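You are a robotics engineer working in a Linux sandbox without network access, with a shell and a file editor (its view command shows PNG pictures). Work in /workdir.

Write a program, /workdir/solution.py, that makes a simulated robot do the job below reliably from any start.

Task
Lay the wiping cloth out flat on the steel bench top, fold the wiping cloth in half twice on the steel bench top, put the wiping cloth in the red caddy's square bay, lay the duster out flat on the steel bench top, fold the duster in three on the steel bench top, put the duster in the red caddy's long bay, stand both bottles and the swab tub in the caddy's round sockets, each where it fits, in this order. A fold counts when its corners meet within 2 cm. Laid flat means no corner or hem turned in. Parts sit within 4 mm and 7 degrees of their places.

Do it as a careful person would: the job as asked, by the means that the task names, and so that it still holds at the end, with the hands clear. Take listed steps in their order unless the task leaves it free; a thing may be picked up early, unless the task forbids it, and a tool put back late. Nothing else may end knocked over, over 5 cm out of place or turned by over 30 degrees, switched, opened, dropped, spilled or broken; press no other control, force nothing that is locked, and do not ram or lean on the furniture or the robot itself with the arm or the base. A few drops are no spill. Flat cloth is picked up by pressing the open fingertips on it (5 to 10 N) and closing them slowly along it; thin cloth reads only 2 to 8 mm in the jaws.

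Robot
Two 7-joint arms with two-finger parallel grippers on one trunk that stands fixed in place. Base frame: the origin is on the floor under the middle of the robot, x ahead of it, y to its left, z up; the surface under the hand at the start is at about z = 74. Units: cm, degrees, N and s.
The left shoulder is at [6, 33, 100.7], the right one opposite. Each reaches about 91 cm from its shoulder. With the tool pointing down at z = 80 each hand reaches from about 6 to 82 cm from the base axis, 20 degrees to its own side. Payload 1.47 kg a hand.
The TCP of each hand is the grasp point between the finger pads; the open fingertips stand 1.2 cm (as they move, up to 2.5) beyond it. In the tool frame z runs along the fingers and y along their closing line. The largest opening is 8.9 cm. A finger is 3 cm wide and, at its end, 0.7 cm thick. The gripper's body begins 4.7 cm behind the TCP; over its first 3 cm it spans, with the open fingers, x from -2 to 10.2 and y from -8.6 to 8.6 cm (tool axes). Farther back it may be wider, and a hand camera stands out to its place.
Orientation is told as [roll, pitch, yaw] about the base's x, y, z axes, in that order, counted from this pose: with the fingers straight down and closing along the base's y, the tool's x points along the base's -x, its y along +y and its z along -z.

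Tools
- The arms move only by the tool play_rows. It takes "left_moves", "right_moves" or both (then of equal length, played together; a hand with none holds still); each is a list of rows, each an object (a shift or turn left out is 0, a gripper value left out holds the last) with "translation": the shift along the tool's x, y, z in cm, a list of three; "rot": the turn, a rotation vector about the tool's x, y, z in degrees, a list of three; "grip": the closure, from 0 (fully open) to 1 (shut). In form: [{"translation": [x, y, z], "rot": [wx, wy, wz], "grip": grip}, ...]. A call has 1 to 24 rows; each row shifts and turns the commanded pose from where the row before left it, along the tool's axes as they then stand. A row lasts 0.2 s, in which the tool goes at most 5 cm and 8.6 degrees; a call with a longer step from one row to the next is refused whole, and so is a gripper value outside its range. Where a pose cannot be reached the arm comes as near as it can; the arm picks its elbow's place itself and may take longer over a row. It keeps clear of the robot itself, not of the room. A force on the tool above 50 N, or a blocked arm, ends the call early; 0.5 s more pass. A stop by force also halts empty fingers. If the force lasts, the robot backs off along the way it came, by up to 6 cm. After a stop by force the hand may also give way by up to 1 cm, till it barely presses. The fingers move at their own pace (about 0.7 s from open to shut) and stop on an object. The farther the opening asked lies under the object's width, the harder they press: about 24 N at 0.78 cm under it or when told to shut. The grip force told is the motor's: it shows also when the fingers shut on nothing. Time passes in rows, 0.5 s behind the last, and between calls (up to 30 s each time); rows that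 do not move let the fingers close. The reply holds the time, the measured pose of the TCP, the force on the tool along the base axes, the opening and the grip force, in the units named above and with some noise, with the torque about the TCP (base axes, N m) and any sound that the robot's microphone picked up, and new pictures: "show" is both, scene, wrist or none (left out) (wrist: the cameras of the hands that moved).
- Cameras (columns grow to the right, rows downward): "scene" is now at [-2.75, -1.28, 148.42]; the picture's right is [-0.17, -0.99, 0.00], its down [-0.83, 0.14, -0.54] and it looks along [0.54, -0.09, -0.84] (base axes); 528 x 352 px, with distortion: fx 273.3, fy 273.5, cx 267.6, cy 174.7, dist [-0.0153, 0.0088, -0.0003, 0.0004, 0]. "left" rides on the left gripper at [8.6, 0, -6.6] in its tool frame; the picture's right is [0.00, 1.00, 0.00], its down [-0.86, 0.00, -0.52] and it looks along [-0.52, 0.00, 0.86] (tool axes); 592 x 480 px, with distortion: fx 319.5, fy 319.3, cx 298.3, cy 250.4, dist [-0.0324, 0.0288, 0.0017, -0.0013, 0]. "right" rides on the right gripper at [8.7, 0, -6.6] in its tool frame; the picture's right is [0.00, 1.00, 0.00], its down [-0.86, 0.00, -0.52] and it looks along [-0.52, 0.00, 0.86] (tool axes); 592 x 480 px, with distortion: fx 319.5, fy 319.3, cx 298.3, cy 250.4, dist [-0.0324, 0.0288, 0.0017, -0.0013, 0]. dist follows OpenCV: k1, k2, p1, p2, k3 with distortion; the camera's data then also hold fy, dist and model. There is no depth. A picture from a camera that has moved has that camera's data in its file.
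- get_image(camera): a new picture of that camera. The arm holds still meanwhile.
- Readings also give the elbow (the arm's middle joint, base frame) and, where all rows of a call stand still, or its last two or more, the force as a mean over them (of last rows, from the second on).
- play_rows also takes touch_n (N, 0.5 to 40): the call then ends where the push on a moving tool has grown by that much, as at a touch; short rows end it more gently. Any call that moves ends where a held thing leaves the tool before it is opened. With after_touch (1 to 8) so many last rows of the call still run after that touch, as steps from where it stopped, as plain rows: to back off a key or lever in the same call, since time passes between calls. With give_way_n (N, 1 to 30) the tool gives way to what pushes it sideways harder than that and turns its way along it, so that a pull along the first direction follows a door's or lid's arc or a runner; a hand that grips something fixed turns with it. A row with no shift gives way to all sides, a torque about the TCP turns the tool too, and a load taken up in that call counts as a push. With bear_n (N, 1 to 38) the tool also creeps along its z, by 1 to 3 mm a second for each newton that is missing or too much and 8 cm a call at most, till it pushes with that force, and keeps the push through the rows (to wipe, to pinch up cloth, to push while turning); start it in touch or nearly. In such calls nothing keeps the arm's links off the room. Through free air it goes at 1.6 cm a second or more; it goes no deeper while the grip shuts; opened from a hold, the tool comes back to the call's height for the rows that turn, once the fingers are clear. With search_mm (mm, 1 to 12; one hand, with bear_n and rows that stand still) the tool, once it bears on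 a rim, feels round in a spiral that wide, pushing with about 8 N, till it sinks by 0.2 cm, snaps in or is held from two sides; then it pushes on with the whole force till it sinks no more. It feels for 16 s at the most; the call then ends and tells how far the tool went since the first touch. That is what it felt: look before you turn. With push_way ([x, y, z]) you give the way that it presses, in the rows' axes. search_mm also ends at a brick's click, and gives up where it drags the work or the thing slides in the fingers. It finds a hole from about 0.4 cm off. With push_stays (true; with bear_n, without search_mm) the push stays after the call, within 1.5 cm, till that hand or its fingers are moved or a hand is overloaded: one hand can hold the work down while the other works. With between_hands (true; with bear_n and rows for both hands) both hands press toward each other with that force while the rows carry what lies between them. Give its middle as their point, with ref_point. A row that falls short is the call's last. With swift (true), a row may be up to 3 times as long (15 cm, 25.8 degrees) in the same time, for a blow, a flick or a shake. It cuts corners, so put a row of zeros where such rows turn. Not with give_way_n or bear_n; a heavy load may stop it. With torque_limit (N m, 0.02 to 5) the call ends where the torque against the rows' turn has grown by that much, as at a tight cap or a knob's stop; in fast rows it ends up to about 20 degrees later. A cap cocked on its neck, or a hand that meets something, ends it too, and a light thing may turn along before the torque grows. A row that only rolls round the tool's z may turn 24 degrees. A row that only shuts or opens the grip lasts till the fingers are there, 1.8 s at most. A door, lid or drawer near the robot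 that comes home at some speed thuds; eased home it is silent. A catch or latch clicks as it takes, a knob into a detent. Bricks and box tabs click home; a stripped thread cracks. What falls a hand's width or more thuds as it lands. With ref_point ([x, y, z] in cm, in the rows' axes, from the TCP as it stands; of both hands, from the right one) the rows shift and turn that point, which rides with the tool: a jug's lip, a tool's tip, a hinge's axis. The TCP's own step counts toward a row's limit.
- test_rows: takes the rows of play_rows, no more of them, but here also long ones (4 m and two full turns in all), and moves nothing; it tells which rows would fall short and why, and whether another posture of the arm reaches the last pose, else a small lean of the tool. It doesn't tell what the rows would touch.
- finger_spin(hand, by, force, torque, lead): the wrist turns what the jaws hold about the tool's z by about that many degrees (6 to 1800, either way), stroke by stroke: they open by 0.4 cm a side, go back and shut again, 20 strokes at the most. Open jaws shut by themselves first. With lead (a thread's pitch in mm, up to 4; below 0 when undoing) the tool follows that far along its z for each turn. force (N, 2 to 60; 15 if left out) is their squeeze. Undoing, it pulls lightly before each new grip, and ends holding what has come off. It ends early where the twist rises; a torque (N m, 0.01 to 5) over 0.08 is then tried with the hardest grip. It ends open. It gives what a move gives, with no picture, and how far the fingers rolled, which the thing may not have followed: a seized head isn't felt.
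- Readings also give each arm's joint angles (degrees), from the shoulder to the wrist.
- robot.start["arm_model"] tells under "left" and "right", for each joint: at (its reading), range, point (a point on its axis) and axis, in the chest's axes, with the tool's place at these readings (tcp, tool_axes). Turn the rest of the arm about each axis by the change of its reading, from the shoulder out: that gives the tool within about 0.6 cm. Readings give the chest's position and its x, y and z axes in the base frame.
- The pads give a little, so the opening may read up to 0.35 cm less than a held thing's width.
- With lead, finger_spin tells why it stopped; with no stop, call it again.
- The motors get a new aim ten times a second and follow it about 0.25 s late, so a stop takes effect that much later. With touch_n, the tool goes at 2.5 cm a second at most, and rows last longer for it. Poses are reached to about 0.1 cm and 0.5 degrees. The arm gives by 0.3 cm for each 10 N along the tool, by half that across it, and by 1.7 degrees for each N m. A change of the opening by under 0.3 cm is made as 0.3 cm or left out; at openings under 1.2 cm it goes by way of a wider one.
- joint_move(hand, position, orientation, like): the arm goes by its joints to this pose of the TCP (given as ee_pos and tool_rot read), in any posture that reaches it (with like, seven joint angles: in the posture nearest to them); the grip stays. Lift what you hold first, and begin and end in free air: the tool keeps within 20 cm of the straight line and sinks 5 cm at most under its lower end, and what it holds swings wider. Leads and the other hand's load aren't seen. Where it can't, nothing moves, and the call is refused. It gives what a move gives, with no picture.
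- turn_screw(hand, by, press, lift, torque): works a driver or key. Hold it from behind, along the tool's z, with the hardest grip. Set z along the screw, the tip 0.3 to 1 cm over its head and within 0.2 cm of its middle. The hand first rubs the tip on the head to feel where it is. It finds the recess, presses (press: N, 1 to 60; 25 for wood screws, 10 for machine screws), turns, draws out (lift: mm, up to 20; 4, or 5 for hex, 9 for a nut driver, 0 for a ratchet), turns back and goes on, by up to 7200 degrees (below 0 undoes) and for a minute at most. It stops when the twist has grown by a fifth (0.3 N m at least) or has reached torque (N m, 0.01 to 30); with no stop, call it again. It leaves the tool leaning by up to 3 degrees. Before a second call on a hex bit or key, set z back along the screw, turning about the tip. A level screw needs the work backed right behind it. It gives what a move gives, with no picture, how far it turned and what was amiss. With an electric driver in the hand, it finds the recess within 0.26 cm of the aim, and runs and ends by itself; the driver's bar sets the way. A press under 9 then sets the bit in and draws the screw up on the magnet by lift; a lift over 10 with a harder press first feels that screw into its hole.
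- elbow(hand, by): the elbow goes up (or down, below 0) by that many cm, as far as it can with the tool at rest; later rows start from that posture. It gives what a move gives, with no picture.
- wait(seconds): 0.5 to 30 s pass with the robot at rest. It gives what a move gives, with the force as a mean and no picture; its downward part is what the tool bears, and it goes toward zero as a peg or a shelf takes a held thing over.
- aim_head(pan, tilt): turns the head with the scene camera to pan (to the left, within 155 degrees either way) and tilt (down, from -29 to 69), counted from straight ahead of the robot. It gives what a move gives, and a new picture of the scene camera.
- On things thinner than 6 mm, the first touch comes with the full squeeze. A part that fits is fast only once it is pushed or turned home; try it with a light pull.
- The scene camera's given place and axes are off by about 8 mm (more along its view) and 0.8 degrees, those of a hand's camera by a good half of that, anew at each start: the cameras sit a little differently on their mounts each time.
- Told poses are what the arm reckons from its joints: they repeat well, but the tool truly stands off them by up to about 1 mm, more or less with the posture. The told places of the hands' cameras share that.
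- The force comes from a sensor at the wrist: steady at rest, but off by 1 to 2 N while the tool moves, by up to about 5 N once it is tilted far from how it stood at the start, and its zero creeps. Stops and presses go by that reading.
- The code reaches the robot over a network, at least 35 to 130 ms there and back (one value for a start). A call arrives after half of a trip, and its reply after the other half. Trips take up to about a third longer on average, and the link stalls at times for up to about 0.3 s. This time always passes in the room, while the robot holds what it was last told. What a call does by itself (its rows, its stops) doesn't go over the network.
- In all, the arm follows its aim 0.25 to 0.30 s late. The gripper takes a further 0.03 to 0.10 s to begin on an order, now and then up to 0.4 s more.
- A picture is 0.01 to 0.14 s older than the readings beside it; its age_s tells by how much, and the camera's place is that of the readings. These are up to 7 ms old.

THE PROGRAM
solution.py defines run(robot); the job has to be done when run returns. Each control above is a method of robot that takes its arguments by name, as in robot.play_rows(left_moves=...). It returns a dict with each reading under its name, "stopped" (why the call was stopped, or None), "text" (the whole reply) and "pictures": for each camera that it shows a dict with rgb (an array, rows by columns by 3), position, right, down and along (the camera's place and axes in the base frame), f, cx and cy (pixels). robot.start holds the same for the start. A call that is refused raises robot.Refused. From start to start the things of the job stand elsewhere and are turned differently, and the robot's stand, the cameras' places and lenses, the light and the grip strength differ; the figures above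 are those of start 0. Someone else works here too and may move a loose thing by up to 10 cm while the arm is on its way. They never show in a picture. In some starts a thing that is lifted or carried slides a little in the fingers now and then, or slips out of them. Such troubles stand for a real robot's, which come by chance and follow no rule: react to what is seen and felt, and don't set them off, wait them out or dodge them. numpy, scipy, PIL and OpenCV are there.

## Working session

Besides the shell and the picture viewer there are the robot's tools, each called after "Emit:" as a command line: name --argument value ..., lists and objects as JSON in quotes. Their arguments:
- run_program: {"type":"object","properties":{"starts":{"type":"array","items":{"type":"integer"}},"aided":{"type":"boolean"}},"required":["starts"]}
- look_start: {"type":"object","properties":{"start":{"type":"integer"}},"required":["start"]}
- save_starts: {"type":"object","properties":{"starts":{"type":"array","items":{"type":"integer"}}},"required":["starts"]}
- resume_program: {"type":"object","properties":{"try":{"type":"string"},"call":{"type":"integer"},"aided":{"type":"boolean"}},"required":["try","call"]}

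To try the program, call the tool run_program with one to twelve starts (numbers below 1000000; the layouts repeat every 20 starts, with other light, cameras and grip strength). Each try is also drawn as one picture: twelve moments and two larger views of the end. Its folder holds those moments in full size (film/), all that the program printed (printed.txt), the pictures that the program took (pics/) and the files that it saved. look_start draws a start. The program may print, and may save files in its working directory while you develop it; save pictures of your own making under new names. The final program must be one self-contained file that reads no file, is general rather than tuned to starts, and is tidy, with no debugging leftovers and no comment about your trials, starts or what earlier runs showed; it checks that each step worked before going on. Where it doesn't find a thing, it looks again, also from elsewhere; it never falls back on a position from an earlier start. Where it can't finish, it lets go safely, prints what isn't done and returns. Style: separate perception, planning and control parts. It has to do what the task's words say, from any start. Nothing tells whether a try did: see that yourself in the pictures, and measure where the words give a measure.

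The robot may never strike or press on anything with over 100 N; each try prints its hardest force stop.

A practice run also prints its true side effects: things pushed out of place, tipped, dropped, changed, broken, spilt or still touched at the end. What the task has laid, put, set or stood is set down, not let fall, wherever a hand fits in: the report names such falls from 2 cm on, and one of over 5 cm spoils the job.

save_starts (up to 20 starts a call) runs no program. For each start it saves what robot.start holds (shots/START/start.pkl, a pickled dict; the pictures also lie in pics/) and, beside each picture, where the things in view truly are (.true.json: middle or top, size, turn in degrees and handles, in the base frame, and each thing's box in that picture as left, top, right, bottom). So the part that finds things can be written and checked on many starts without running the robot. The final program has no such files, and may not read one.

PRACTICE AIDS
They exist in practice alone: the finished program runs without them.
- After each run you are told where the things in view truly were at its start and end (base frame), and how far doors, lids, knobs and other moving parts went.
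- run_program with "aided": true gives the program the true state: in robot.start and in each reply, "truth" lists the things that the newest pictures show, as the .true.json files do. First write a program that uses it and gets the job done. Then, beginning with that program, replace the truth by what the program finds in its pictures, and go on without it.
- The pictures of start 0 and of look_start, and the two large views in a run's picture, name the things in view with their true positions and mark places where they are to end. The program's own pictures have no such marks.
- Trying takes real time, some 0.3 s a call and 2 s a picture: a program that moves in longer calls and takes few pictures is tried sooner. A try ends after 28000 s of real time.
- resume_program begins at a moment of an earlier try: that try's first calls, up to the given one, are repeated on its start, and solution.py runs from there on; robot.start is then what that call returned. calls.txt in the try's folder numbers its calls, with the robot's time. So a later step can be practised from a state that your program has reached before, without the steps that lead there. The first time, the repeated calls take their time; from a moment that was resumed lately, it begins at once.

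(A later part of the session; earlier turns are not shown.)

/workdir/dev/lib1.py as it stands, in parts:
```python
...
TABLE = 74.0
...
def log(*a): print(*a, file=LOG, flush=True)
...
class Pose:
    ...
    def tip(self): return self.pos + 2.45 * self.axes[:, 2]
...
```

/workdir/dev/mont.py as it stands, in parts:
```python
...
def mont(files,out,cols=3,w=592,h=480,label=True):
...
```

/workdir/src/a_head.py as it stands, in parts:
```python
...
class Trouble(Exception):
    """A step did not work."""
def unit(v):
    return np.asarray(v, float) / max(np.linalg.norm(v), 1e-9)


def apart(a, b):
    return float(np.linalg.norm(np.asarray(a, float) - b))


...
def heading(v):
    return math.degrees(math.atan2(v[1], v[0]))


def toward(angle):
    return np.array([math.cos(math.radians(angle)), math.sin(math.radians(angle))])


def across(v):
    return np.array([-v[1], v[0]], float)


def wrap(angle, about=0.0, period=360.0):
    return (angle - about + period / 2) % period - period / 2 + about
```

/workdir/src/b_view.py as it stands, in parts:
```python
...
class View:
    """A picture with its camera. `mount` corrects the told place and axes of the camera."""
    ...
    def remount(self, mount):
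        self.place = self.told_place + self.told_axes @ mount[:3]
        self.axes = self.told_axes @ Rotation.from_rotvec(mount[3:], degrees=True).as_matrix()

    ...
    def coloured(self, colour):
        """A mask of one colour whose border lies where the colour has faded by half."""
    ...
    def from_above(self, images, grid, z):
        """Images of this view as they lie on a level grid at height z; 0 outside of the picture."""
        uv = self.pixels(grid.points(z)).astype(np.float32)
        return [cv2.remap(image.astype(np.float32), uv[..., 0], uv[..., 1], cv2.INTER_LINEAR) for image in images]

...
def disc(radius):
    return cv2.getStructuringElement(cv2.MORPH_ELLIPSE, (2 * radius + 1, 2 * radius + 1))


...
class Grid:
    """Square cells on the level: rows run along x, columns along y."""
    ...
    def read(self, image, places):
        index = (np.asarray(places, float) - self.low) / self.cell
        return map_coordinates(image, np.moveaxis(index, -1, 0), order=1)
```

View /workdir/pics/m.png

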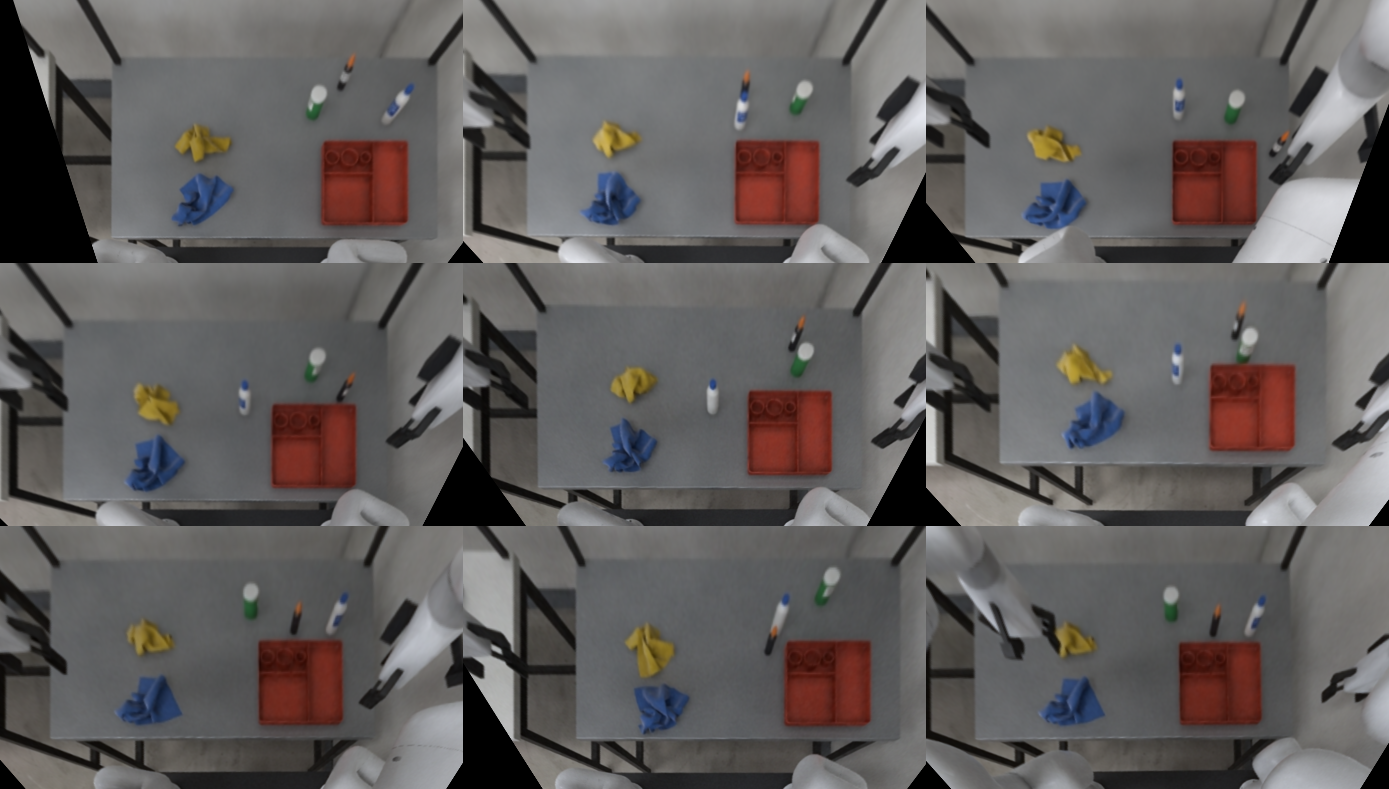

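```bash
cd /workdir && cat > src/c_caddy.py <<'E'

CADDY_ROUNDING = 1.2


@dataclass
class Caddy:
    middle: np.ndarray
    turn: float
    half: np.ndarray

    @property
    def axes(self):
        return np.array([toward(self.turn), toward(self.turn + 90)])

    def gap(self, places):
        """Signed distance from the outer wall."""
        over = np.abs((np.atleast_2d(places) - self.middle) @ self.axes.T) - (self.half - CADDY_ROUNDING)
        return np.hypot(*np.maximum(over, 0).T) + np.minimum(over.max(1), 0) - CADDY_ROUNDING

    def corners(self):
        return self.middle + (np.array([[1, 1], [1, -1], [-1, -1], [-1, 1]]) * self.half) @ self.axes


def rough_caddy(view):
    """The caddy from one picture, or None."""
    border = view.outline(view.coloured("red"))
    if len(border) < 100:
        return None
    middle, size, turn = cv2.minAreaRect(view.hit(view.rays(border), RIM).astype(np.float32))
    if not (20 < min(size) and max(size) < 45):
        return None
    half = np.array(size if abs(wrap(turn, period=180)) < 45 else size[::-1]) / 2
    return Caddy(np.array(middle), wrap(turn, period=90), half)


def fit_mounts(misfit, start, views, cameras):
    """Least squares over a thing's own values and the mounts of the named cameras."""
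    count = len(start)

    def mounts_in(values):
        return dict(zip(cameras, values[count:].reshape(-1, 6)))

    def whole_misfit(values):
        for camera, mount in mounts_in(values).items():
            for view in views:
                if view.camera == camera:
                    view.remount(mount)
        return np.concatenate([misfit(values[:count]), 0.12 * values[count:]])

    values = np.concatenate([start, np.zeros(6 * len(cameras))])
    for scale in (1.0, 0.1):
        values = least_squares(whole_misfit, values, loss="cauchy", f_scale=scale, max_nfev=40).x
    return values[:count], mounts_in(values), float(np.median(np.abs(whole_misfit(values))))


def fit_caddy(views, guess, cameras=()):
    """Fit the caddy to its outlines. With cameras named, their mounts and its size are fitted too."""
    borders = [(view, view.outline(view.coloured("red"))[::4]) for view in views]
    seen = [(view, view.rays(border)) for view, border in borders if len(border) > 25]
    if not seen:
        raise Trouble("the caddy is not in view")

    def caddy_of(values):
        return Caddy(values[:2], float(values[2]), values[3:] if cameras else guess.half)

    def misfit(values):
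        caddy = caddy_of(values)
        return np.concatenate([np.minimum(caddy.gap(view.hit(rays, CADDY_FOOT)), caddy.gap(view.hit(rays, RIM)))
                               for view, rays in seen])

    start = np.concatenate([guess.middle, [guess.turn], guess.half if cameras else []])
    values, mounts, scatter = fit_mounts(misfit, start, views, cameras)
    if scatter > 0.25:
        raise Trouble("the caddy's outline doesn't fit")
    return caddy_of(values), mounts


@dataclass
class Bench:
    near: float
    far: float
    right: float
    left: float

    def margin(self, places):
        """How far inside of the nearest edge the worst of these places lies."""
        x, y = np.atleast_2d(places)[:, :2].T
        return float(np.min([x - self.near, self.far - x, y - self.right, self.left - y]))


def find_bench(view, things):
    """The first long straight edges around places that are known to lie on the bench."""
    low, high = things.min(0), things.max(0)
    grid = Grid(low - 45, high + 45, 0.4)
    picture, inside = view.from_above([np.log(view.rgb + 20), view.clear], grid, TABLE)
    picture = cv2.GaussianBlur(picture, (0, 0), 1.0)
    inside = cv2.erode((inside > 0.99).astype(np.float32), disc(4))

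    def edge(axis, way):
        step = np.linalg.norm(np.roll(picture, 2, axis) - np.roll(picture, -2, axis), axis=2) * inside
        out = (high if way > 0 else low)[axis] + way * np.arange(1.5, 44, 0.4)
        span = np.linspace(low[1 - axis] + 5, high[1 - axis] + (-5, 10)[axis], 60)
        places = np.stack(np.meshgrid(out, span, indexing="ij"), -1)
        strength = np.percentile(grid.read(step, places if axis == 0 else places[..., ::-1]), 35, axis=1)
        for k in range(1, len(out) - 3):
            if strength[k] > max(0.04, 2.5 * np.median(strength[:k + 20])) and strength[k] >= strength[k:k + 4].max():
                return float(out[k])
        return float(out[0])

    return Bench(edge(0, -1), edge(0, 1), edge(1, -1), edge(1, 1))

E
cat > src/d_cloth.py <<'E'

@dataclass
class Tip:
    """A point that stands out of a cloth's outline. `quality` tells how much it looks like a bare corner."""
    place: np.ndarray
    inward: np.ndarray
    index: int
    quality: float


@dataclass
class Patch:
    """A cloth as seen from above. The outline runs anticlockwise in even steps."""
    outline: np.ndarray
    area: float
    middle: np.ndarray
    deepest: np.ndarray
    whole: bool
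    grid: Grid
    inside: np.ndarray
    creases: np.ndarray
    view: View

    def roughness(self, places):
        """The share of these places that shows a hem, fold or wrinkle."""
        return float(np.mean(self.grid.read(self.creases, places) > 0.09))

    def box(self):
        """Middle, direction of the longer side, length and width of the tightest rectangle."""
        middle, size, turn = cv2.minAreaRect(self.outline.astype(np.float32))
        return np.array(middle), toward(turn if size[0] > size[1] else turn + 90), max(size), min(size)


OUTLINE_STEP = 0.15


def find_patch(view, colour, area, height=0.2):
    """The largest patch of a colour over an area (a Bench), or None."""
    grid = Grid(np.array([area.near, area.right]) - 4, np.array([area.far, area.left]) + 4, OUTLINE_STEP)
    mask, clear, shade = view.from_above([view.coloured(colour), view.clear, np.log(view.bright + 10)],
                                         grid, TABLE + height)
    mask = (cv2.GaussianBlur(mask, (0, 0), 0.8) > 0.5).astype(np.uint8)
    contours = cv2.findContours(cv2.morphologyEx(mask, cv2.MORPH_CLOSE, disc(2)),
                                cv2.RETR_EXTERNAL, cv2.CHAIN_APPROX_NONE)[0]
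    contour = max(contours, key=cv2.contourArea, default=None)
    if contour is None or cv2.contourArea(contour) * grid.cell ** 2 < 45:
        return None
    inside = cv2.drawContours(np.zeros_like(mask), [contour], 0, 1, -1)
    depth = cv2.distanceTransform(inside, cv2.DIST_L2, 3)
    outline = even_outline(grid.places(contour[:, 0]))
    shade = cv2.GaussianBlur(shade, (0, 0), 1.3)
    creases = np.hypot(*np.gradient(shade)) / grid.cell * 0.5 * (depth > 4)
    return Patch(outline=outline, area=float(cv2.contourArea(outline.astype(np.float32))),
                 middle=grid.places(np.argwhere(inside).mean(0)[::-1]),
                 deepest=grid.places(np.unravel_index(depth.argmax(), depth.shape)[::-1]),
                 whole=bool(clear[cv2.dilate(inside, disc(2)) > 0].min() > 0.5),
                 grid=grid, inside=depth * grid.cell, creases=creases, view=view)


def even_outline(points):
    """A closed line through the middles of a patch's outer cells, moved out onto its border and evenly spaced."""
    if cv2.contourArea(points.astype(np.float32), oriented=True) < 0:
        points = points[::-1]
    points = (np.roll(points, 1, 0) + 2 * points + np.roll(points, -1, 0)) / 4
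    along = np.roll(points, -2, 0) - np.roll(points, 2, 0)
    points = points + 0.45 * OUTLINE_STEP * along[:, ::-1] * [1, -1] / np.maximum(np.hypot(*along.T), 1e-6)[:, None]
    closed = np.vstack([points, points[:1]])
    length = np.concatenate([[0], np.cumsum(np.hypot(*np.diff(closed, axis=0).T))])
    return np.column_stack([np.interp(np.arange(0, length[-1], OUTLINE_STEP), length, closed[:, i]) for i in (0, 1)])


def fit_line(points):
    """A point on the best line, its direction from the first point to the last, and the points' scatter."""
    middle = points.mean(0)
    _, spread, axes = np.linalg.svd(points - middle, full_matrices=False)
    return middle, axes[0] * np.sign(axes[0] @ (points[-1] - points[0]) + 1e-9), spread[1] / math.sqrt(len(points))


def crossing(first, second):
    (p, u), (q, v) = first[:2], second[:2]
    slant = across(u) @ v
    return p + u * (across(q - p) @ v) / slant if abs(slant) > 0.05 else (p + q) / 2


def find_tips(patch):
    """The points that stand out of the outline, best first."""
    line, count = patch.outline, len(patch.outline)
    reach = round(2.2 / OUTLINE_STEP)
    before, after = np.roll(line, reach, 0) - line, np.roll(line, -reach, 0) - line
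    opening = np.degrees(np.arctan2(after[:, 0] * before[:, 1] - after[:, 1] * before[:, 0],
                                    (after * before).sum(1))) % 360
    tips = []
    for i in np.argsort(opening):
        if opening[i] > 150:
            break
        if opening[i] > opening[np.arange(i - reach, i + reach + 1) % count].min():
            continue
        arms = [fit_line(line[(i + way * np.arange(4, 27)) % count]) for way in (1, -1)]
        inward = unit(after[i] / apart(after[i], 0) + before[i] / apart(before[i], 0))
        angle = math.degrees(math.acos(np.clip(arms[0][1] @ arms[1][1], -1, 1)))
        blunt = apart(crossing(*arms), line[i])
        fan = np.array([line[i] + r * toward(heading(inward) + a) for r in np.arange(1.2, 5.5, 0.3)
                        for a in np.linspace(-0.35, 0.35, 9) * min(angle, 100)])
        corner_like = math.exp(-((angle - 88) / 28) ** 2 - (blunt / 0.9) ** 2 - ((arms[0][2] + arms[1][2]) / 0.22) ** 2)
        quality = corner_like * (1 - 0.6 * min(1.0, 2.5 * patch.roughness(fan))) + 0.002 * (150 - opening[i])
        tips.append(Tip(line[i], inward, int(i), quality))
    return sorted(tips, key=lambda tip: -tip.quality)


@dataclass
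class Quad:
    """Four straight sides fitted to an outline; the corners run anticlockwise."""
    corners: np.ndarray
    dents: np.ndarray
    waviness: float

    @property
    def sides(self):
        return np.hypot(*(np.roll(self.corners, -1, 0) - self.corners).T)

    @property
    def middle(self):
        return self.corners.mean(0)

    @property
    def skew(self):
        return abs(apart(self.corners[0], self.corners[2]) - apart(self.corners[1], self.corners[3]))


def fit_quad(patch):
    """The patch as a quadrangle, or None. `dents` tells how far the cloth falls short of each corner."""
    middle, along, length, width = patch.box()
    if patch.area < 0.75 * length * width:
        return None
    corners = middle + (np.array([[1, 1], [-1, 1], [-1, -1], [1, -1]]) * [length / 2, width / 2]) @ [along, across(along)]
    for band in (3.0, 1.2):
        lines, waviness = [], 0.0
        for a, b in zip(corners, np.roll(corners, -1, 0)):
            share = (patch.outline - a) @ (b - a) / apart(a, b) ** 2
            near = np.abs((patch.outline - a) @ across(unit(b - a))) < band
            points = patch.outline[near & (share > 0.17) & (share < 0.83)]
            if len(points) < 0.4 * apart(a, b) / OUTLINE_STEP:
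                return None
            lines.append(fit_line(points))
            waviness = max(waviness, np.abs((points - lines[-1][0]) @ across(lines[-1][1])).max())
        corners = np.array([crossing(lines[k - 1], lines[k]) for k in range(4)])
    dents = np.array([max(0.0, ((patch.outline - corner) @ unit(corners.mean(0) - corner)).min()) for corner in corners])
    return Quad(corners, dents, float(waviness))

E
cat > dev/cloth1.py <<'E'
import sys,pickle,numpy as np,cv2,time,json
sys.path.insert(0,'dev'); from mont import mont
exec(''.join(open(f'src/{n}.py').read() for n in ['a_head','b_view','c_caddy','d_cloth']))
exec(open('dev/draw.py').read())
np.set_printoptions(precision=1,suppress=True,linewidth=200)
ims=[]; worst=0
for s in range(20):
    st=pickle.load(open(f'shots/{s}/start.pkl','rb')); v=View(st['pictures']['scene'],'scene'); T={t['name']:t for t in json.load(open(f'shots/{s}/pics/000_scene.true.json'))['things']}
    c=rough_caddy(v); bc=np.array(T['steel bench top']['top'][:2]); wide=Bench(15,100,-60,70)
    P=[find_patch(v,k,wide,1) for k in('blue','yellow')]
    if c is None: print(s,'no caddy'); continue
    b=find_bench(v,np.vstack([c.corners()]+[p.outline for p in P if p]))
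    print(s,c.middle-T['caddy']['centre'][:2],c.half,np.array([b.near-bc[0]+35,b.far-bc[0]-35,b.right-bc[1]+64,b.left-bc[1]-64]),[p.middle-T[n]['centre'][:2] if p and n in T else None for p,n in zip(P,('wiping cloth','duster'))])
    v=View(st['pictures']['left'],'left')
    for k in ('blue','yellow'):
        p=find_patch(v,k,b)
        if p and p.whole and len(ims)<24: ims.append(draw_patch(p,[t['own_corners'] for t in json.load(open(f'shots/{s}/pics/000_left.true.json'))['things'] if t['name']=={'blue':'wiping cloth','yellow':'duster'}[k]][0],half=17))
mont(ims,'pics/m.png',6,280,280)
E
cat > dev/draw.py <<'E'
def draw_patch(p, truth=None, half=25, marks=(), text=""):
    g = Grid(p.middle - half, p.middle + half, half / 200)
    im = np.clip(p.view.from_above([p.view.rgb], g, TABLE + .2)[0][::-1, ::-1, ::-1] * 1.35, 0, 255).astype(np.uint8).copy()
    px = lambda q: tuple(int(v) for v in (len(im) - 1 - (np.array(q[:2]) - g.low) / g.cell)[::-1])
    for t in find_tips(p):
        cv2.line(im, px(t.place), px(t.place - 1.5 * t.inward), (0, 0, 255), 1)
        cv2.putText(im, f"{t.quality*100:.0f}", px(t.place - 2.5 * t.inward + [-.5, 1]), 0, .55, (0, 0, 200), 2)
    for i, c in enumerate(truth or []):
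        cv2.circle(im, px(c), 4, (0, 255, 0) if c[2] < 74.7 else (255, 0, 255), 1)
    for m in marks: cv2.drawMarker(im, px(m), (255, 255, 255), cv2.MARKER_CROSS, 12, 2)
    cv2.putText(im, text, (3, 16), 0, .55, (0, 0, 0), 2)
    return im
E
python3 dev/cloth1.py
```

```text
0 [0.7 0.7] [16.5 16.8] [ -0.3 -24.3  11.4   1.4] [array([ 3.1, -1.4]), array([1.1, 0.1])]Traceback (most recent call last):
  File "/workdir/dev/cloth1.py", line 13, in <module>
    print(s,c.middle-T['caddy']['centre'][:2],c.half,np.array([b.near-bc[0]+35,b.far-bc[0]-35,b.right-bc[1]+64,b.left-bc[1]-64]),[p.middle-T[n]['centre'][:2] if p and n in T else None for p,n in zip(P,('wiping cloth','duster'))])
                     ~^^^^^^^^^
KeyError: 'caddy'
```

View /workdir/pics/m.png

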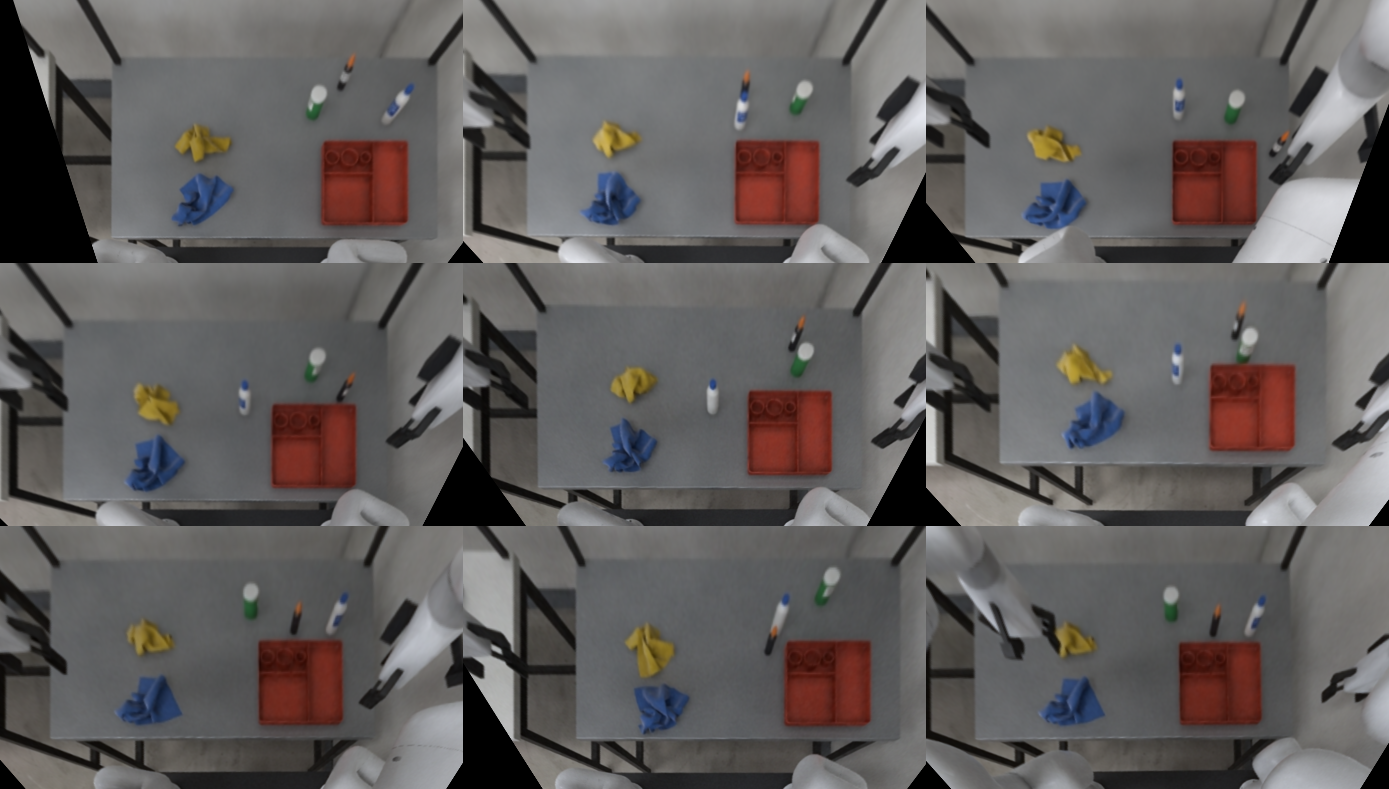

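```bash
cd /workdir; ls; ls src dev; wc -l src/* dev/lib1.py; cat src/a_head.py src/b_view.py
```

```text
dev
pics
runs
shots
solution.py
src
start0
dev:
bench1.py
cal1.py
cal2.py
cloth1.py
draw.py
e1.py
e10.py
e11.py
e12.py
e13.py
e14.py
e15.py
e16.py
e2.py
e3.py
e4.py
e5.py
e6.py
e7.py
e8.py
e9.py
hues.py
kin.py
last.sh
lib0.py
lib1.py
look1.py
mont.py

src:
a_head.py
b_view.py
c_caddy.py
d_cloth.py
   53 src/a_head.py
  113 src/b_view.py
  111 src/c_caddy.py
  149 src/d_cloth.py
  181 dev/lib1.py
  607 total
"""Flatten, fold and stow two cloths, then stand two bottles and a tub in the caddy.

Perception turns pictures into outlines and places, planning picks grips and paths,
control moves the arms, and the job strings them together. Units: cm, degrees, N, s.
"""
import itertools
import math
from dataclasses import dataclass, field, replace

import cv2
import numpy as np
from scipy.ndimage import map_coordinates
from scipy.optimize import least_squares
from scipy.spatial.transform import Rotation

HANDS = ("left", "right")
TABLE = 74.0
RIM = TABLE + 3.0
CADDY_FLOOR = TABLE + 0.4
CADDY_FOOT = TABLE + 0.75


class Trouble(Exception):
    """A step did not work."""


def unit(v):
    return np.asarray(v, float) / max(np.linalg.norm(v), 1e-9)


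def apart(a, b):
    return float(np.linalg.norm(np.asarray(a, float) - b))


def at(xy, z):
    return np.array([xy[0], xy[1], z], float)


def heading(v):
    return math.degrees(math.atan2(v[1], v[0]))


def toward(angle):
    return np.array([math.cos(math.radians(angle)), math.sin(math.radians(angle))])


def across(v):
    return np.array([-v[1], v[0]], float)


def wrap(angle, about=0.0, period=360.0):
    return (angle - about + period / 2) % period - period / 2 + about


# ================================================================ perception

HUES = {"red": (-15, 14), "orange": (16, 30), "yellow": (31, 62), "green": (100, 165), "blue": (200, 245)}


class View:
    """A picture with its camera. `mount` corrects the told place and axes of the camera."""

    def __init__(self, picture, camera, mount=np.zeros(6)):
        self.camera = camera
        self.lens = np.array([[picture["f"], 0, picture["cx"]],
                              [0, picture.get("fy", picture["f"]), picture["cy"]], [0, 0, 1.0]])
        self.distortion = np.array(picture.get("dist", np.zeros(5)), float)
        self.told_place = np.array(picture["position"], float)
        self.told_axes = np.column_stack([picture["right"], picture["down"], picture["along"]])
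        self.remount(mount)

        rgb = cv2.GaussianBlur(np.asarray(picture["rgb"], np.float32), (0, 0), 0.7)
        greys = rgb[::4, ::4].reshape(-1, 3)
        greys = greys[(np.ptp(greys, axis=1) < 0.25 * greys.max(1)) & (greys.max(1) > 45) & (greys.max(1) < 240)]
        self.level = 120.0
        if len(greys) > 200:
            rgb /= np.median(greys / greys.mean(1, keepdims=True), axis=0).astype(np.float32)
            self.level = float(np.median(greys))
        self.rgb = rgb
        self.bright = rgb.max(2)
        self.chroma = self.bright - rgb.min(2)
        self.purity = self.chroma / (self.bright + 15)
        self.hue = wrap(cv2.cvtColor(rgb / 255, cv2.COLOR_RGB2HSV)[..., 0], about=150)
        self.clear = self._uncovered()

    def remount(self, mount):
        self.place = self.told_place + self.told_axes @ mount[:3]
        self.axes = self.told_axes @ Rotation.from_rotvec(mount[3:], degrees=True).as_matrix()

    def _uncovered(self):
        """The part of the picture that is neither its border nor covered by the hand's fingers."""
        clear = np.zeros(self.bright.shape, bool)
        clear[3:-3, 3:-3] = True
        if self.camera in HANDS:
            dark = (self.bright < 0.55 * self.level) & (self.purity < 0.3)
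            dark[:int(self.lens[1, 2])] = False
            dark = cv2.morphologyEx(dark.astype(np.uint8), cv2.MORPH_OPEN, disc(3))
            clear &= cv2.dilate(cv2.morphologyEx(dark, cv2.MORPH_CLOSE, disc(8)), disc(4)) == 0
        return clear

    def coloured(self, colour):
        """A mask of one colour whose border lies where the colour has faded by half."""
        low, high = HUES[colour]
        in_hue = (self.hue > low) & (self.hue < high)
        core = cv2.morphologyEx((in_hue & (self.purity > 0.32)).astype(np.uint8), cv2.MORPH_OPEN, disc(1))
        strongest = cv2.dilate(self.chroma * core, disc(2))
        fringe = in_hue & (strongest > 0) & (self.chroma > 0.5 * strongest)
        return (fringe | (cv2.erode(core, disc(1)) > 0)).astype(np.uint8)

    def rays(self, pixels):
        flat = cv2.undistortPoints(np.asarray(pixels, float).reshape(-1, 1, 2), self.lens, self.distortion)
        return np.column_stack([flat[:, 0], np.ones(len(flat))])

    def hit(self, rays, z):
        """Where rays, given in the camera's axes, meet the level plane at height z."""
        way = rays @ self.axes.T
        return self.place[:2] + way[:, :2] * ((z - self.place[2]) / np.minimum(way[:, 2], -1e-3))[:, None]

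    def pixels(self, points):
        local = (np.asarray(points, float) - self.place) @ self.axes
        x, y = (np.clip(local[..., i] / np.maximum(local[..., 2], 1e-3), -2, 2) for i in (0, 1))
        k1, k2, p1, p2, k3 = self.distortion
        r2 = x * x + y * y
        gain = 1 + r2 * (k1 + r2 * (k2 + r2 * k3))
        u = x * gain + 2 * p1 * x * y + p2 * (r2 + 2 * x * x)
        v = y * gain + p1 * (r2 + 2 * y * y) + 2 * p2 * x * y
        return np.stack([u * self.lens[0, 0] + self.lens[0, 2], v * self.lens[1, 1] + self.lens[1, 2]], -1)

    def from_above(self, images, grid, z):
        """Images of this view as they lie on a level grid at height z; 0 outside of the picture."""
        uv = self.pixels(grid.points(z)).astype(np.float32)
        return [cv2.remap(image.astype(np.float32), uv[..., 0], uv[..., 1], cv2.INTER_LINEAR) for image in images]

    def outline(self, mask):
        """Pixels on the true border of the largest patch of a mask, without those where it is cut off."""
        contours = cv2.findContours(mask, cv2.RETR_EXTERNAL, cv2.CHAIN_APPROX_NONE)[0]
        if not contours:
            return np.zeros((0, 2))
        border = max(contours, key=cv2.contourArea)[:, 0]
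        along = (np.roll(border, -3, 0) - np.roll(border, 3, 0)).astype(float)
        outward = np.column_stack([-along[:, 1], along[:, 0]]) / np.maximum(np.hypot(*along.T), 1e-6)[:, None]
        return (border + 0.45 * outward)[self.clear[border[:, 1], border[:, 0]]]


def disc(radius):
    return cv2.getStructuringElement(cv2.MORPH_ELLIPSE, (2 * radius + 1, 2 * radius + 1))


@dataclass
class Grid:
    """Square cells on the level: rows run along x, columns along y."""
    low: np.ndarray
    high: np.ndarray
    cell: float

    def points(self, z):
        x, y = np.meshgrid(*(np.arange(self.low[i], self.high[i], self.cell) for i in (0, 1)), indexing="ij")
        return np.stack([x, y, np.full_like(x, z)], -1)

    def places(self, pixels):
        return self.low + np.asarray(pixels, float)[..., ::-1] * self.cell

    def read(self, image, places):
        index = (np.asarray(places, float) - self.low) / self.cell
        return map_coordinates(image, np.moveaxis(index, -1, 0), order=1)
```

```bash
cd /workdir; cat src/c_caddy.py src/d_cloth.py
```

```text
CADDY_ROUNDING = 1.2


@dataclass
class Caddy:
    middle: np.ndarray
    turn: float
    half: np.ndarray

    @property
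    def axes(self):
        return np.array([toward(self.turn), toward(self.turn + 90)])

    def gap(self, places):
        """Signed distance from the outer wall."""
        over = np.abs((np.atleast_2d(places) - self.middle) @ self.axes.T) - (self.half - CADDY_ROUNDING)
        return np.hypot(*np.maximum(over, 0).T) + np.minimum(over.max(1), 0) - CADDY_ROUNDING

    def corners(self):
        return self.middle + (np.array([[1, 1], [1, -1], [-1, -1], [-1, 1]]) * self.half) @ self.axes


def rough_caddy(view):
    """The caddy from one picture, or None."""
    border = view.outline(view.coloured("red"))
    if len(border) < 100:
        return None
    middle, size, turn = cv2.minAreaRect(view.hit(view.rays(border), RIM).astype(np.float32))
    if not (20 < min(size) and max(size) < 45):
        return None
    half = np.array(size if abs(wrap(turn, period=180)) < 45 else size[::-1]) / 2
    return Caddy(np.array(middle), wrap(turn, period=90), half)


def fit_mounts(misfit, start, views, cameras):
    """Least squares over a thing's own values and the mounts of the named cameras."""
    count = len(start)

    def mounts_in(values):
        return dict(zip(cameras, values[count:].reshape(-1, 6)))

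    def whole_misfit(values):
        for camera, mount in mounts_in(values).items():
            for view in views:
                if view.camera == camera:
                    view.remount(mount)
        return np.concatenate([misfit(values[:count]), 0.12 * values[count:]])

    values = np.concatenate([start, np.zeros(6 * len(cameras))])
    for scale in (1.0, 0.1):
        values = least_squares(whole_misfit, values, loss="cauchy", f_scale=scale, max_nfev=40).x
    return values[:count], mounts_in(values), float(np.median(np.abs(whole_misfit(values))))


def fit_caddy(views, guess, cameras=()):
    """Fit the caddy to its outlines. With cameras named, their mounts and its size are fitted too."""
    borders = [(view, view.outline(view.coloured("red"))[::4]) for view in views]
    seen = [(view, view.rays(border)) for view, border in borders if len(border) > 25]
    if not seen:
        raise Trouble("the caddy is not in view")

    def caddy_of(values):
        return Caddy(values[:2], float(values[2]), values[3:] if cameras else guess.half)

    def misfit(values):
        caddy = caddy_of(values)
        return np.concatenate([np.minimum(caddy.gap(view.hit(rays, CADDY_FOOT)), caddy.gap(view.hit(rays, RIM)))
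                               for view, rays in seen])

    start = np.concatenate([guess.middle, [guess.turn], guess.half if cameras else []])
    values, mounts, scatter = fit_mounts(misfit, start, views, cameras)
    if scatter > 0.25:
        raise Trouble("the caddy's outline doesn't fit")
    return caddy_of(values), mounts


@dataclass
class Bench:
    near: float
    far: float
    right: float
    left: float

    def margin(self, places):
        """How far inside of the nearest edge the worst of these places lies."""
        x, y = np.atleast_2d(places)[:, :2].T
        return float(np.min([x - self.near, self.far - x, y - self.right, self.left - y]))


def find_bench(view, things):
    """The first long straight edges around places that are known to lie on the bench."""
    low, high = things.min(0), things.max(0)
    grid = Grid(low - 45, high + 45, 0.4)
    picture, inside = view.from_above([np.log(view.rgb + 20), view.clear], grid, TABLE)
    picture = cv2.GaussianBlur(picture, (0, 0), 1.0)
    inside = cv2.erode((inside > 0.99).astype(np.float32), disc(4))

    def edge(axis, way):
        step = np.linalg.norm(np.roll(picture, 2, axis) - np.roll(picture, -2, axis), axis=2) * inside
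        out = (high if way > 0 else low)[axis] + way * np.arange(1.5, 44, 0.4)
        span = np.linspace(low[1 - axis] + 5, high[1 - axis] + (-5, 10)[axis], 60)
        places = np.stack(np.meshgrid(out, span, indexing="ij"), -1)
        strength = np.percentile(grid.read(step, places if axis == 0 else places[..., ::-1]), 35, axis=1)
        for k in range(1, len(out) - 3):
            if strength[k] > max(0.04, 2.5 * np.median(strength[:k + 20])) and strength[k] >= strength[k:k + 4].max():
                return float(out[k])
        return float(out[0])

    return Bench(edge(0, -1), edge(0, 1), edge(1, -1), edge(1, 1))


@dataclass
class Tip:
    """A point that stands out of a cloth's outline. `quality` tells how much it looks like a bare corner."""
    place: np.ndarray
    inward: np.ndarray
    index: int
    quality: float


@dataclass
class Patch:
    """A cloth as seen from above. The outline runs anticlockwise in even steps."""
    outline: np.ndarray
    area: float
    middle: np.ndarray
    deepest: np.ndarray
    whole: bool
    grid: Grid
    inside: np.ndarray
    creases: np.ndarray
    view: View

    def roughness(self, places):
        """The share of these places that shows a hem, fold or wrinkle."""
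        return float(np.mean(self.grid.read(self.creases, places) > 0.09))

    def box(self):
        """Middle, direction of the longer side, length and width of the tightest rectangle."""
        middle, size, turn = cv2.minAreaRect(self.outline.astype(np.float32))
        return np.array(middle), toward(turn if size[0] > size[1] else turn + 90), max(size), min(size)


OUTLINE_STEP = 0.15


def find_patch(view, colour, area, height=0.2):
    """The largest patch of a colour over an area (a Bench), or None."""
    grid = Grid(np.array([area.near, area.right]) - 4, np.array([area.far, area.left]) + 4, OUTLINE_STEP)
    mask, clear, shade = view.from_above([view.coloured(colour), view.clear, np.log(view.bright + 10)],
                                         grid, TABLE + height)
    mask = (cv2.GaussianBlur(mask, (0, 0), 0.8) > 0.5).astype(np.uint8)
    contours = cv2.findContours(cv2.morphologyEx(mask, cv2.MORPH_CLOSE, disc(2)),
                                cv2.RETR_EXTERNAL, cv2.CHAIN_APPROX_NONE)[0]
    contour = max(contours, key=cv2.contourArea, default=None)
    if contour is None or cv2.contourArea(contour) * grid.cell ** 2 < 45:
        return None
    inside = cv2.drawContours(np.zeros_like(mask), [contour], 0, 1, -1)
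    depth = cv2.distanceTransform(inside, cv2.DIST_L2, 3)
    outline = even_outline(grid.places(contour[:, 0]))
    shade = cv2.GaussianBlur(shade, (0, 0), 1.3)
    creases = np.hypot(*np.gradient(shade)) / grid.cell * 0.5 * (depth > 4)
    return Patch(outline=outline, area=float(cv2.contourArea(outline.astype(np.float32))),
                 middle=grid.places(np.argwhere(inside).mean(0)[::-1]),
                 deepest=grid.places(np.unravel_index(depth.argmax(), depth.shape)[::-1]),
                 whole=bool(clear[cv2.dilate(inside, disc(2)) > 0].min() > 0.5),
                 grid=grid, inside=depth * grid.cell, creases=creases, view=view)


def even_outline(points):
    """A closed line through the middles of a patch's outer cells, moved out onto its border and evenly spaced."""
    if cv2.contourArea(points.astype(np.float32), oriented=True) < 0:
        points = points[::-1]
    points = (np.roll(points, 1, 0) + 2 * points + np.roll(points, -1, 0)) / 4
    along = np.roll(points, -2, 0) - np.roll(points, 2, 0)
    points = points + 0.45 * OUTLINE_STEP * along[:, ::-1] * [1, -1] / np.maximum(np.hypot(*along.T), 1e-6)[:, None]
    closed = np.vstack([points, points[:1]])
    length = np.concatenate([[0], np.cumsum(np.hypot(*np.diff(closed, axis=0).T))])
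    return np.column_stack([np.interp(np.arange(0, length[-1], OUTLINE_STEP), length, closed[:, i]) for i in (0, 1)])


def fit_line(points):
    """A point on the best line, its direction from the first point to the last, and the points' scatter."""
    middle = points.mean(0)
    _, spread, axes = np.linalg.svd(points - middle, full_matrices=False)
    return middle, axes[0] * np.sign(axes[0] @ (points[-1] - points[0]) + 1e-9), spread[1] / math.sqrt(len(points))


def crossing(first, second):
    (p, u), (q, v) = first[:2], second[:2]
    slant = across(u) @ v
    return p + u * (across(q - p) @ v) / slant if abs(slant) > 0.05 else (p + q) / 2


def find_tips(patch):
    """The points that stand out of the outline, best first."""
    line, count = patch.outline, len(patch.outline)
    reach = round(2.2 / OUTLINE_STEP)
    before, after = np.roll(line, reach, 0) - line, np.roll(line, -reach, 0) - line
    opening = np.degrees(np.arctan2(after[:, 0] * before[:, 1] - after[:, 1] * before[:, 0],
                                    (after * before).sum(1))) % 360
    tips = []
    for i in np.argsort(opening):
        if opening[i] > 150:
            break
        if opening[i] > opening[np.arange(i - reach, i + reach + 1) % count].min():
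            continue
        arms = [fit_line(line[(i + way * np.arange(4, 27)) % count]) for way in (1, -1)]
        inward = unit(after[i] / apart(after[i], 0) + before[i] / apart(before[i], 0))
        angle = math.degrees(math.acos(np.clip(arms[0][1] @ arms[1][1], -1, 1)))
        blunt = apart(crossing(*arms), line[i])
        fan = np.array([line[i] + r * toward(heading(inward) + a) for r in np.arange(1.2, 5.5, 0.3)
                        for a in np.linspace(-0.35, 0.35, 9) * min(angle, 100)])
        corner_like = math.exp(-((angle - 88) / 28) ** 2 - (blunt / 0.9) ** 2 - ((arms[0][2] + arms[1][2]) / 0.22) ** 2)
        quality = corner_like * (1 - 0.6 * min(1.0, 2.5 * patch.roughness(fan))) + 0.002 * (150 - opening[i])
        tips.append(Tip(line[i], inward, int(i), quality))
    return sorted(tips, key=lambda tip: -tip.quality)


@dataclass
class Quad:
    """Four straight sides fitted to an outline; the corners run anticlockwise."""
    corners: np.ndarray
    dents: np.ndarray
    waviness: float

    @property
    def sides(self):
        return np.hypot(*(np.roll(self.corners, -1, 0) - self.corners).T)

    @property
    def middle(self):
        return self.corners.mean(0)

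    @property
    def skew(self):
        return abs(apart(self.corners[0], self.corners[2]) - apart(self.corners[1], self.corners[3]))


def fit_quad(patch):
    """The patch as a quadrangle, or None. `dents` tells how far the cloth falls short of each corner."""
    middle, along, length, width = patch.box()
    if patch.area < 0.75 * length * width:
        return None
    corners = middle + (np.array([[1, 1], [-1, 1], [-1, -1], [1, -1]]) * [length / 2, width / 2]) @ [along, across(along)]
    for band in (3.0, 1.2):
        lines, waviness = [], 0.0
        for a, b in zip(corners, np.roll(corners, -1, 0)):
            share = (patch.outline - a) @ (b - a) / apart(a, b) ** 2
            near = np.abs((patch.outline - a) @ across(unit(b - a))) < band
            points = patch.outline[near & (share > 0.17) & (share < 0.83)]
            if len(points) < 0.4 * apart(a, b) / OUTLINE_STEP:
                return None
            lines.append(fit_line(points))
            waviness = max(waviness, np.abs((points - lines[-1][0]) @ across(lines[-1][1])).max())
        corners = np.array([crossing(lines[k - 1], lines[k]) for k in range(4)])
    dents = np.array([max(0.0, ((patch.outline - corner) @ unit(corners.mean(0) - corner)).min()) for corner in corners])
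    return Quad(corners, dents, float(waviness))
```

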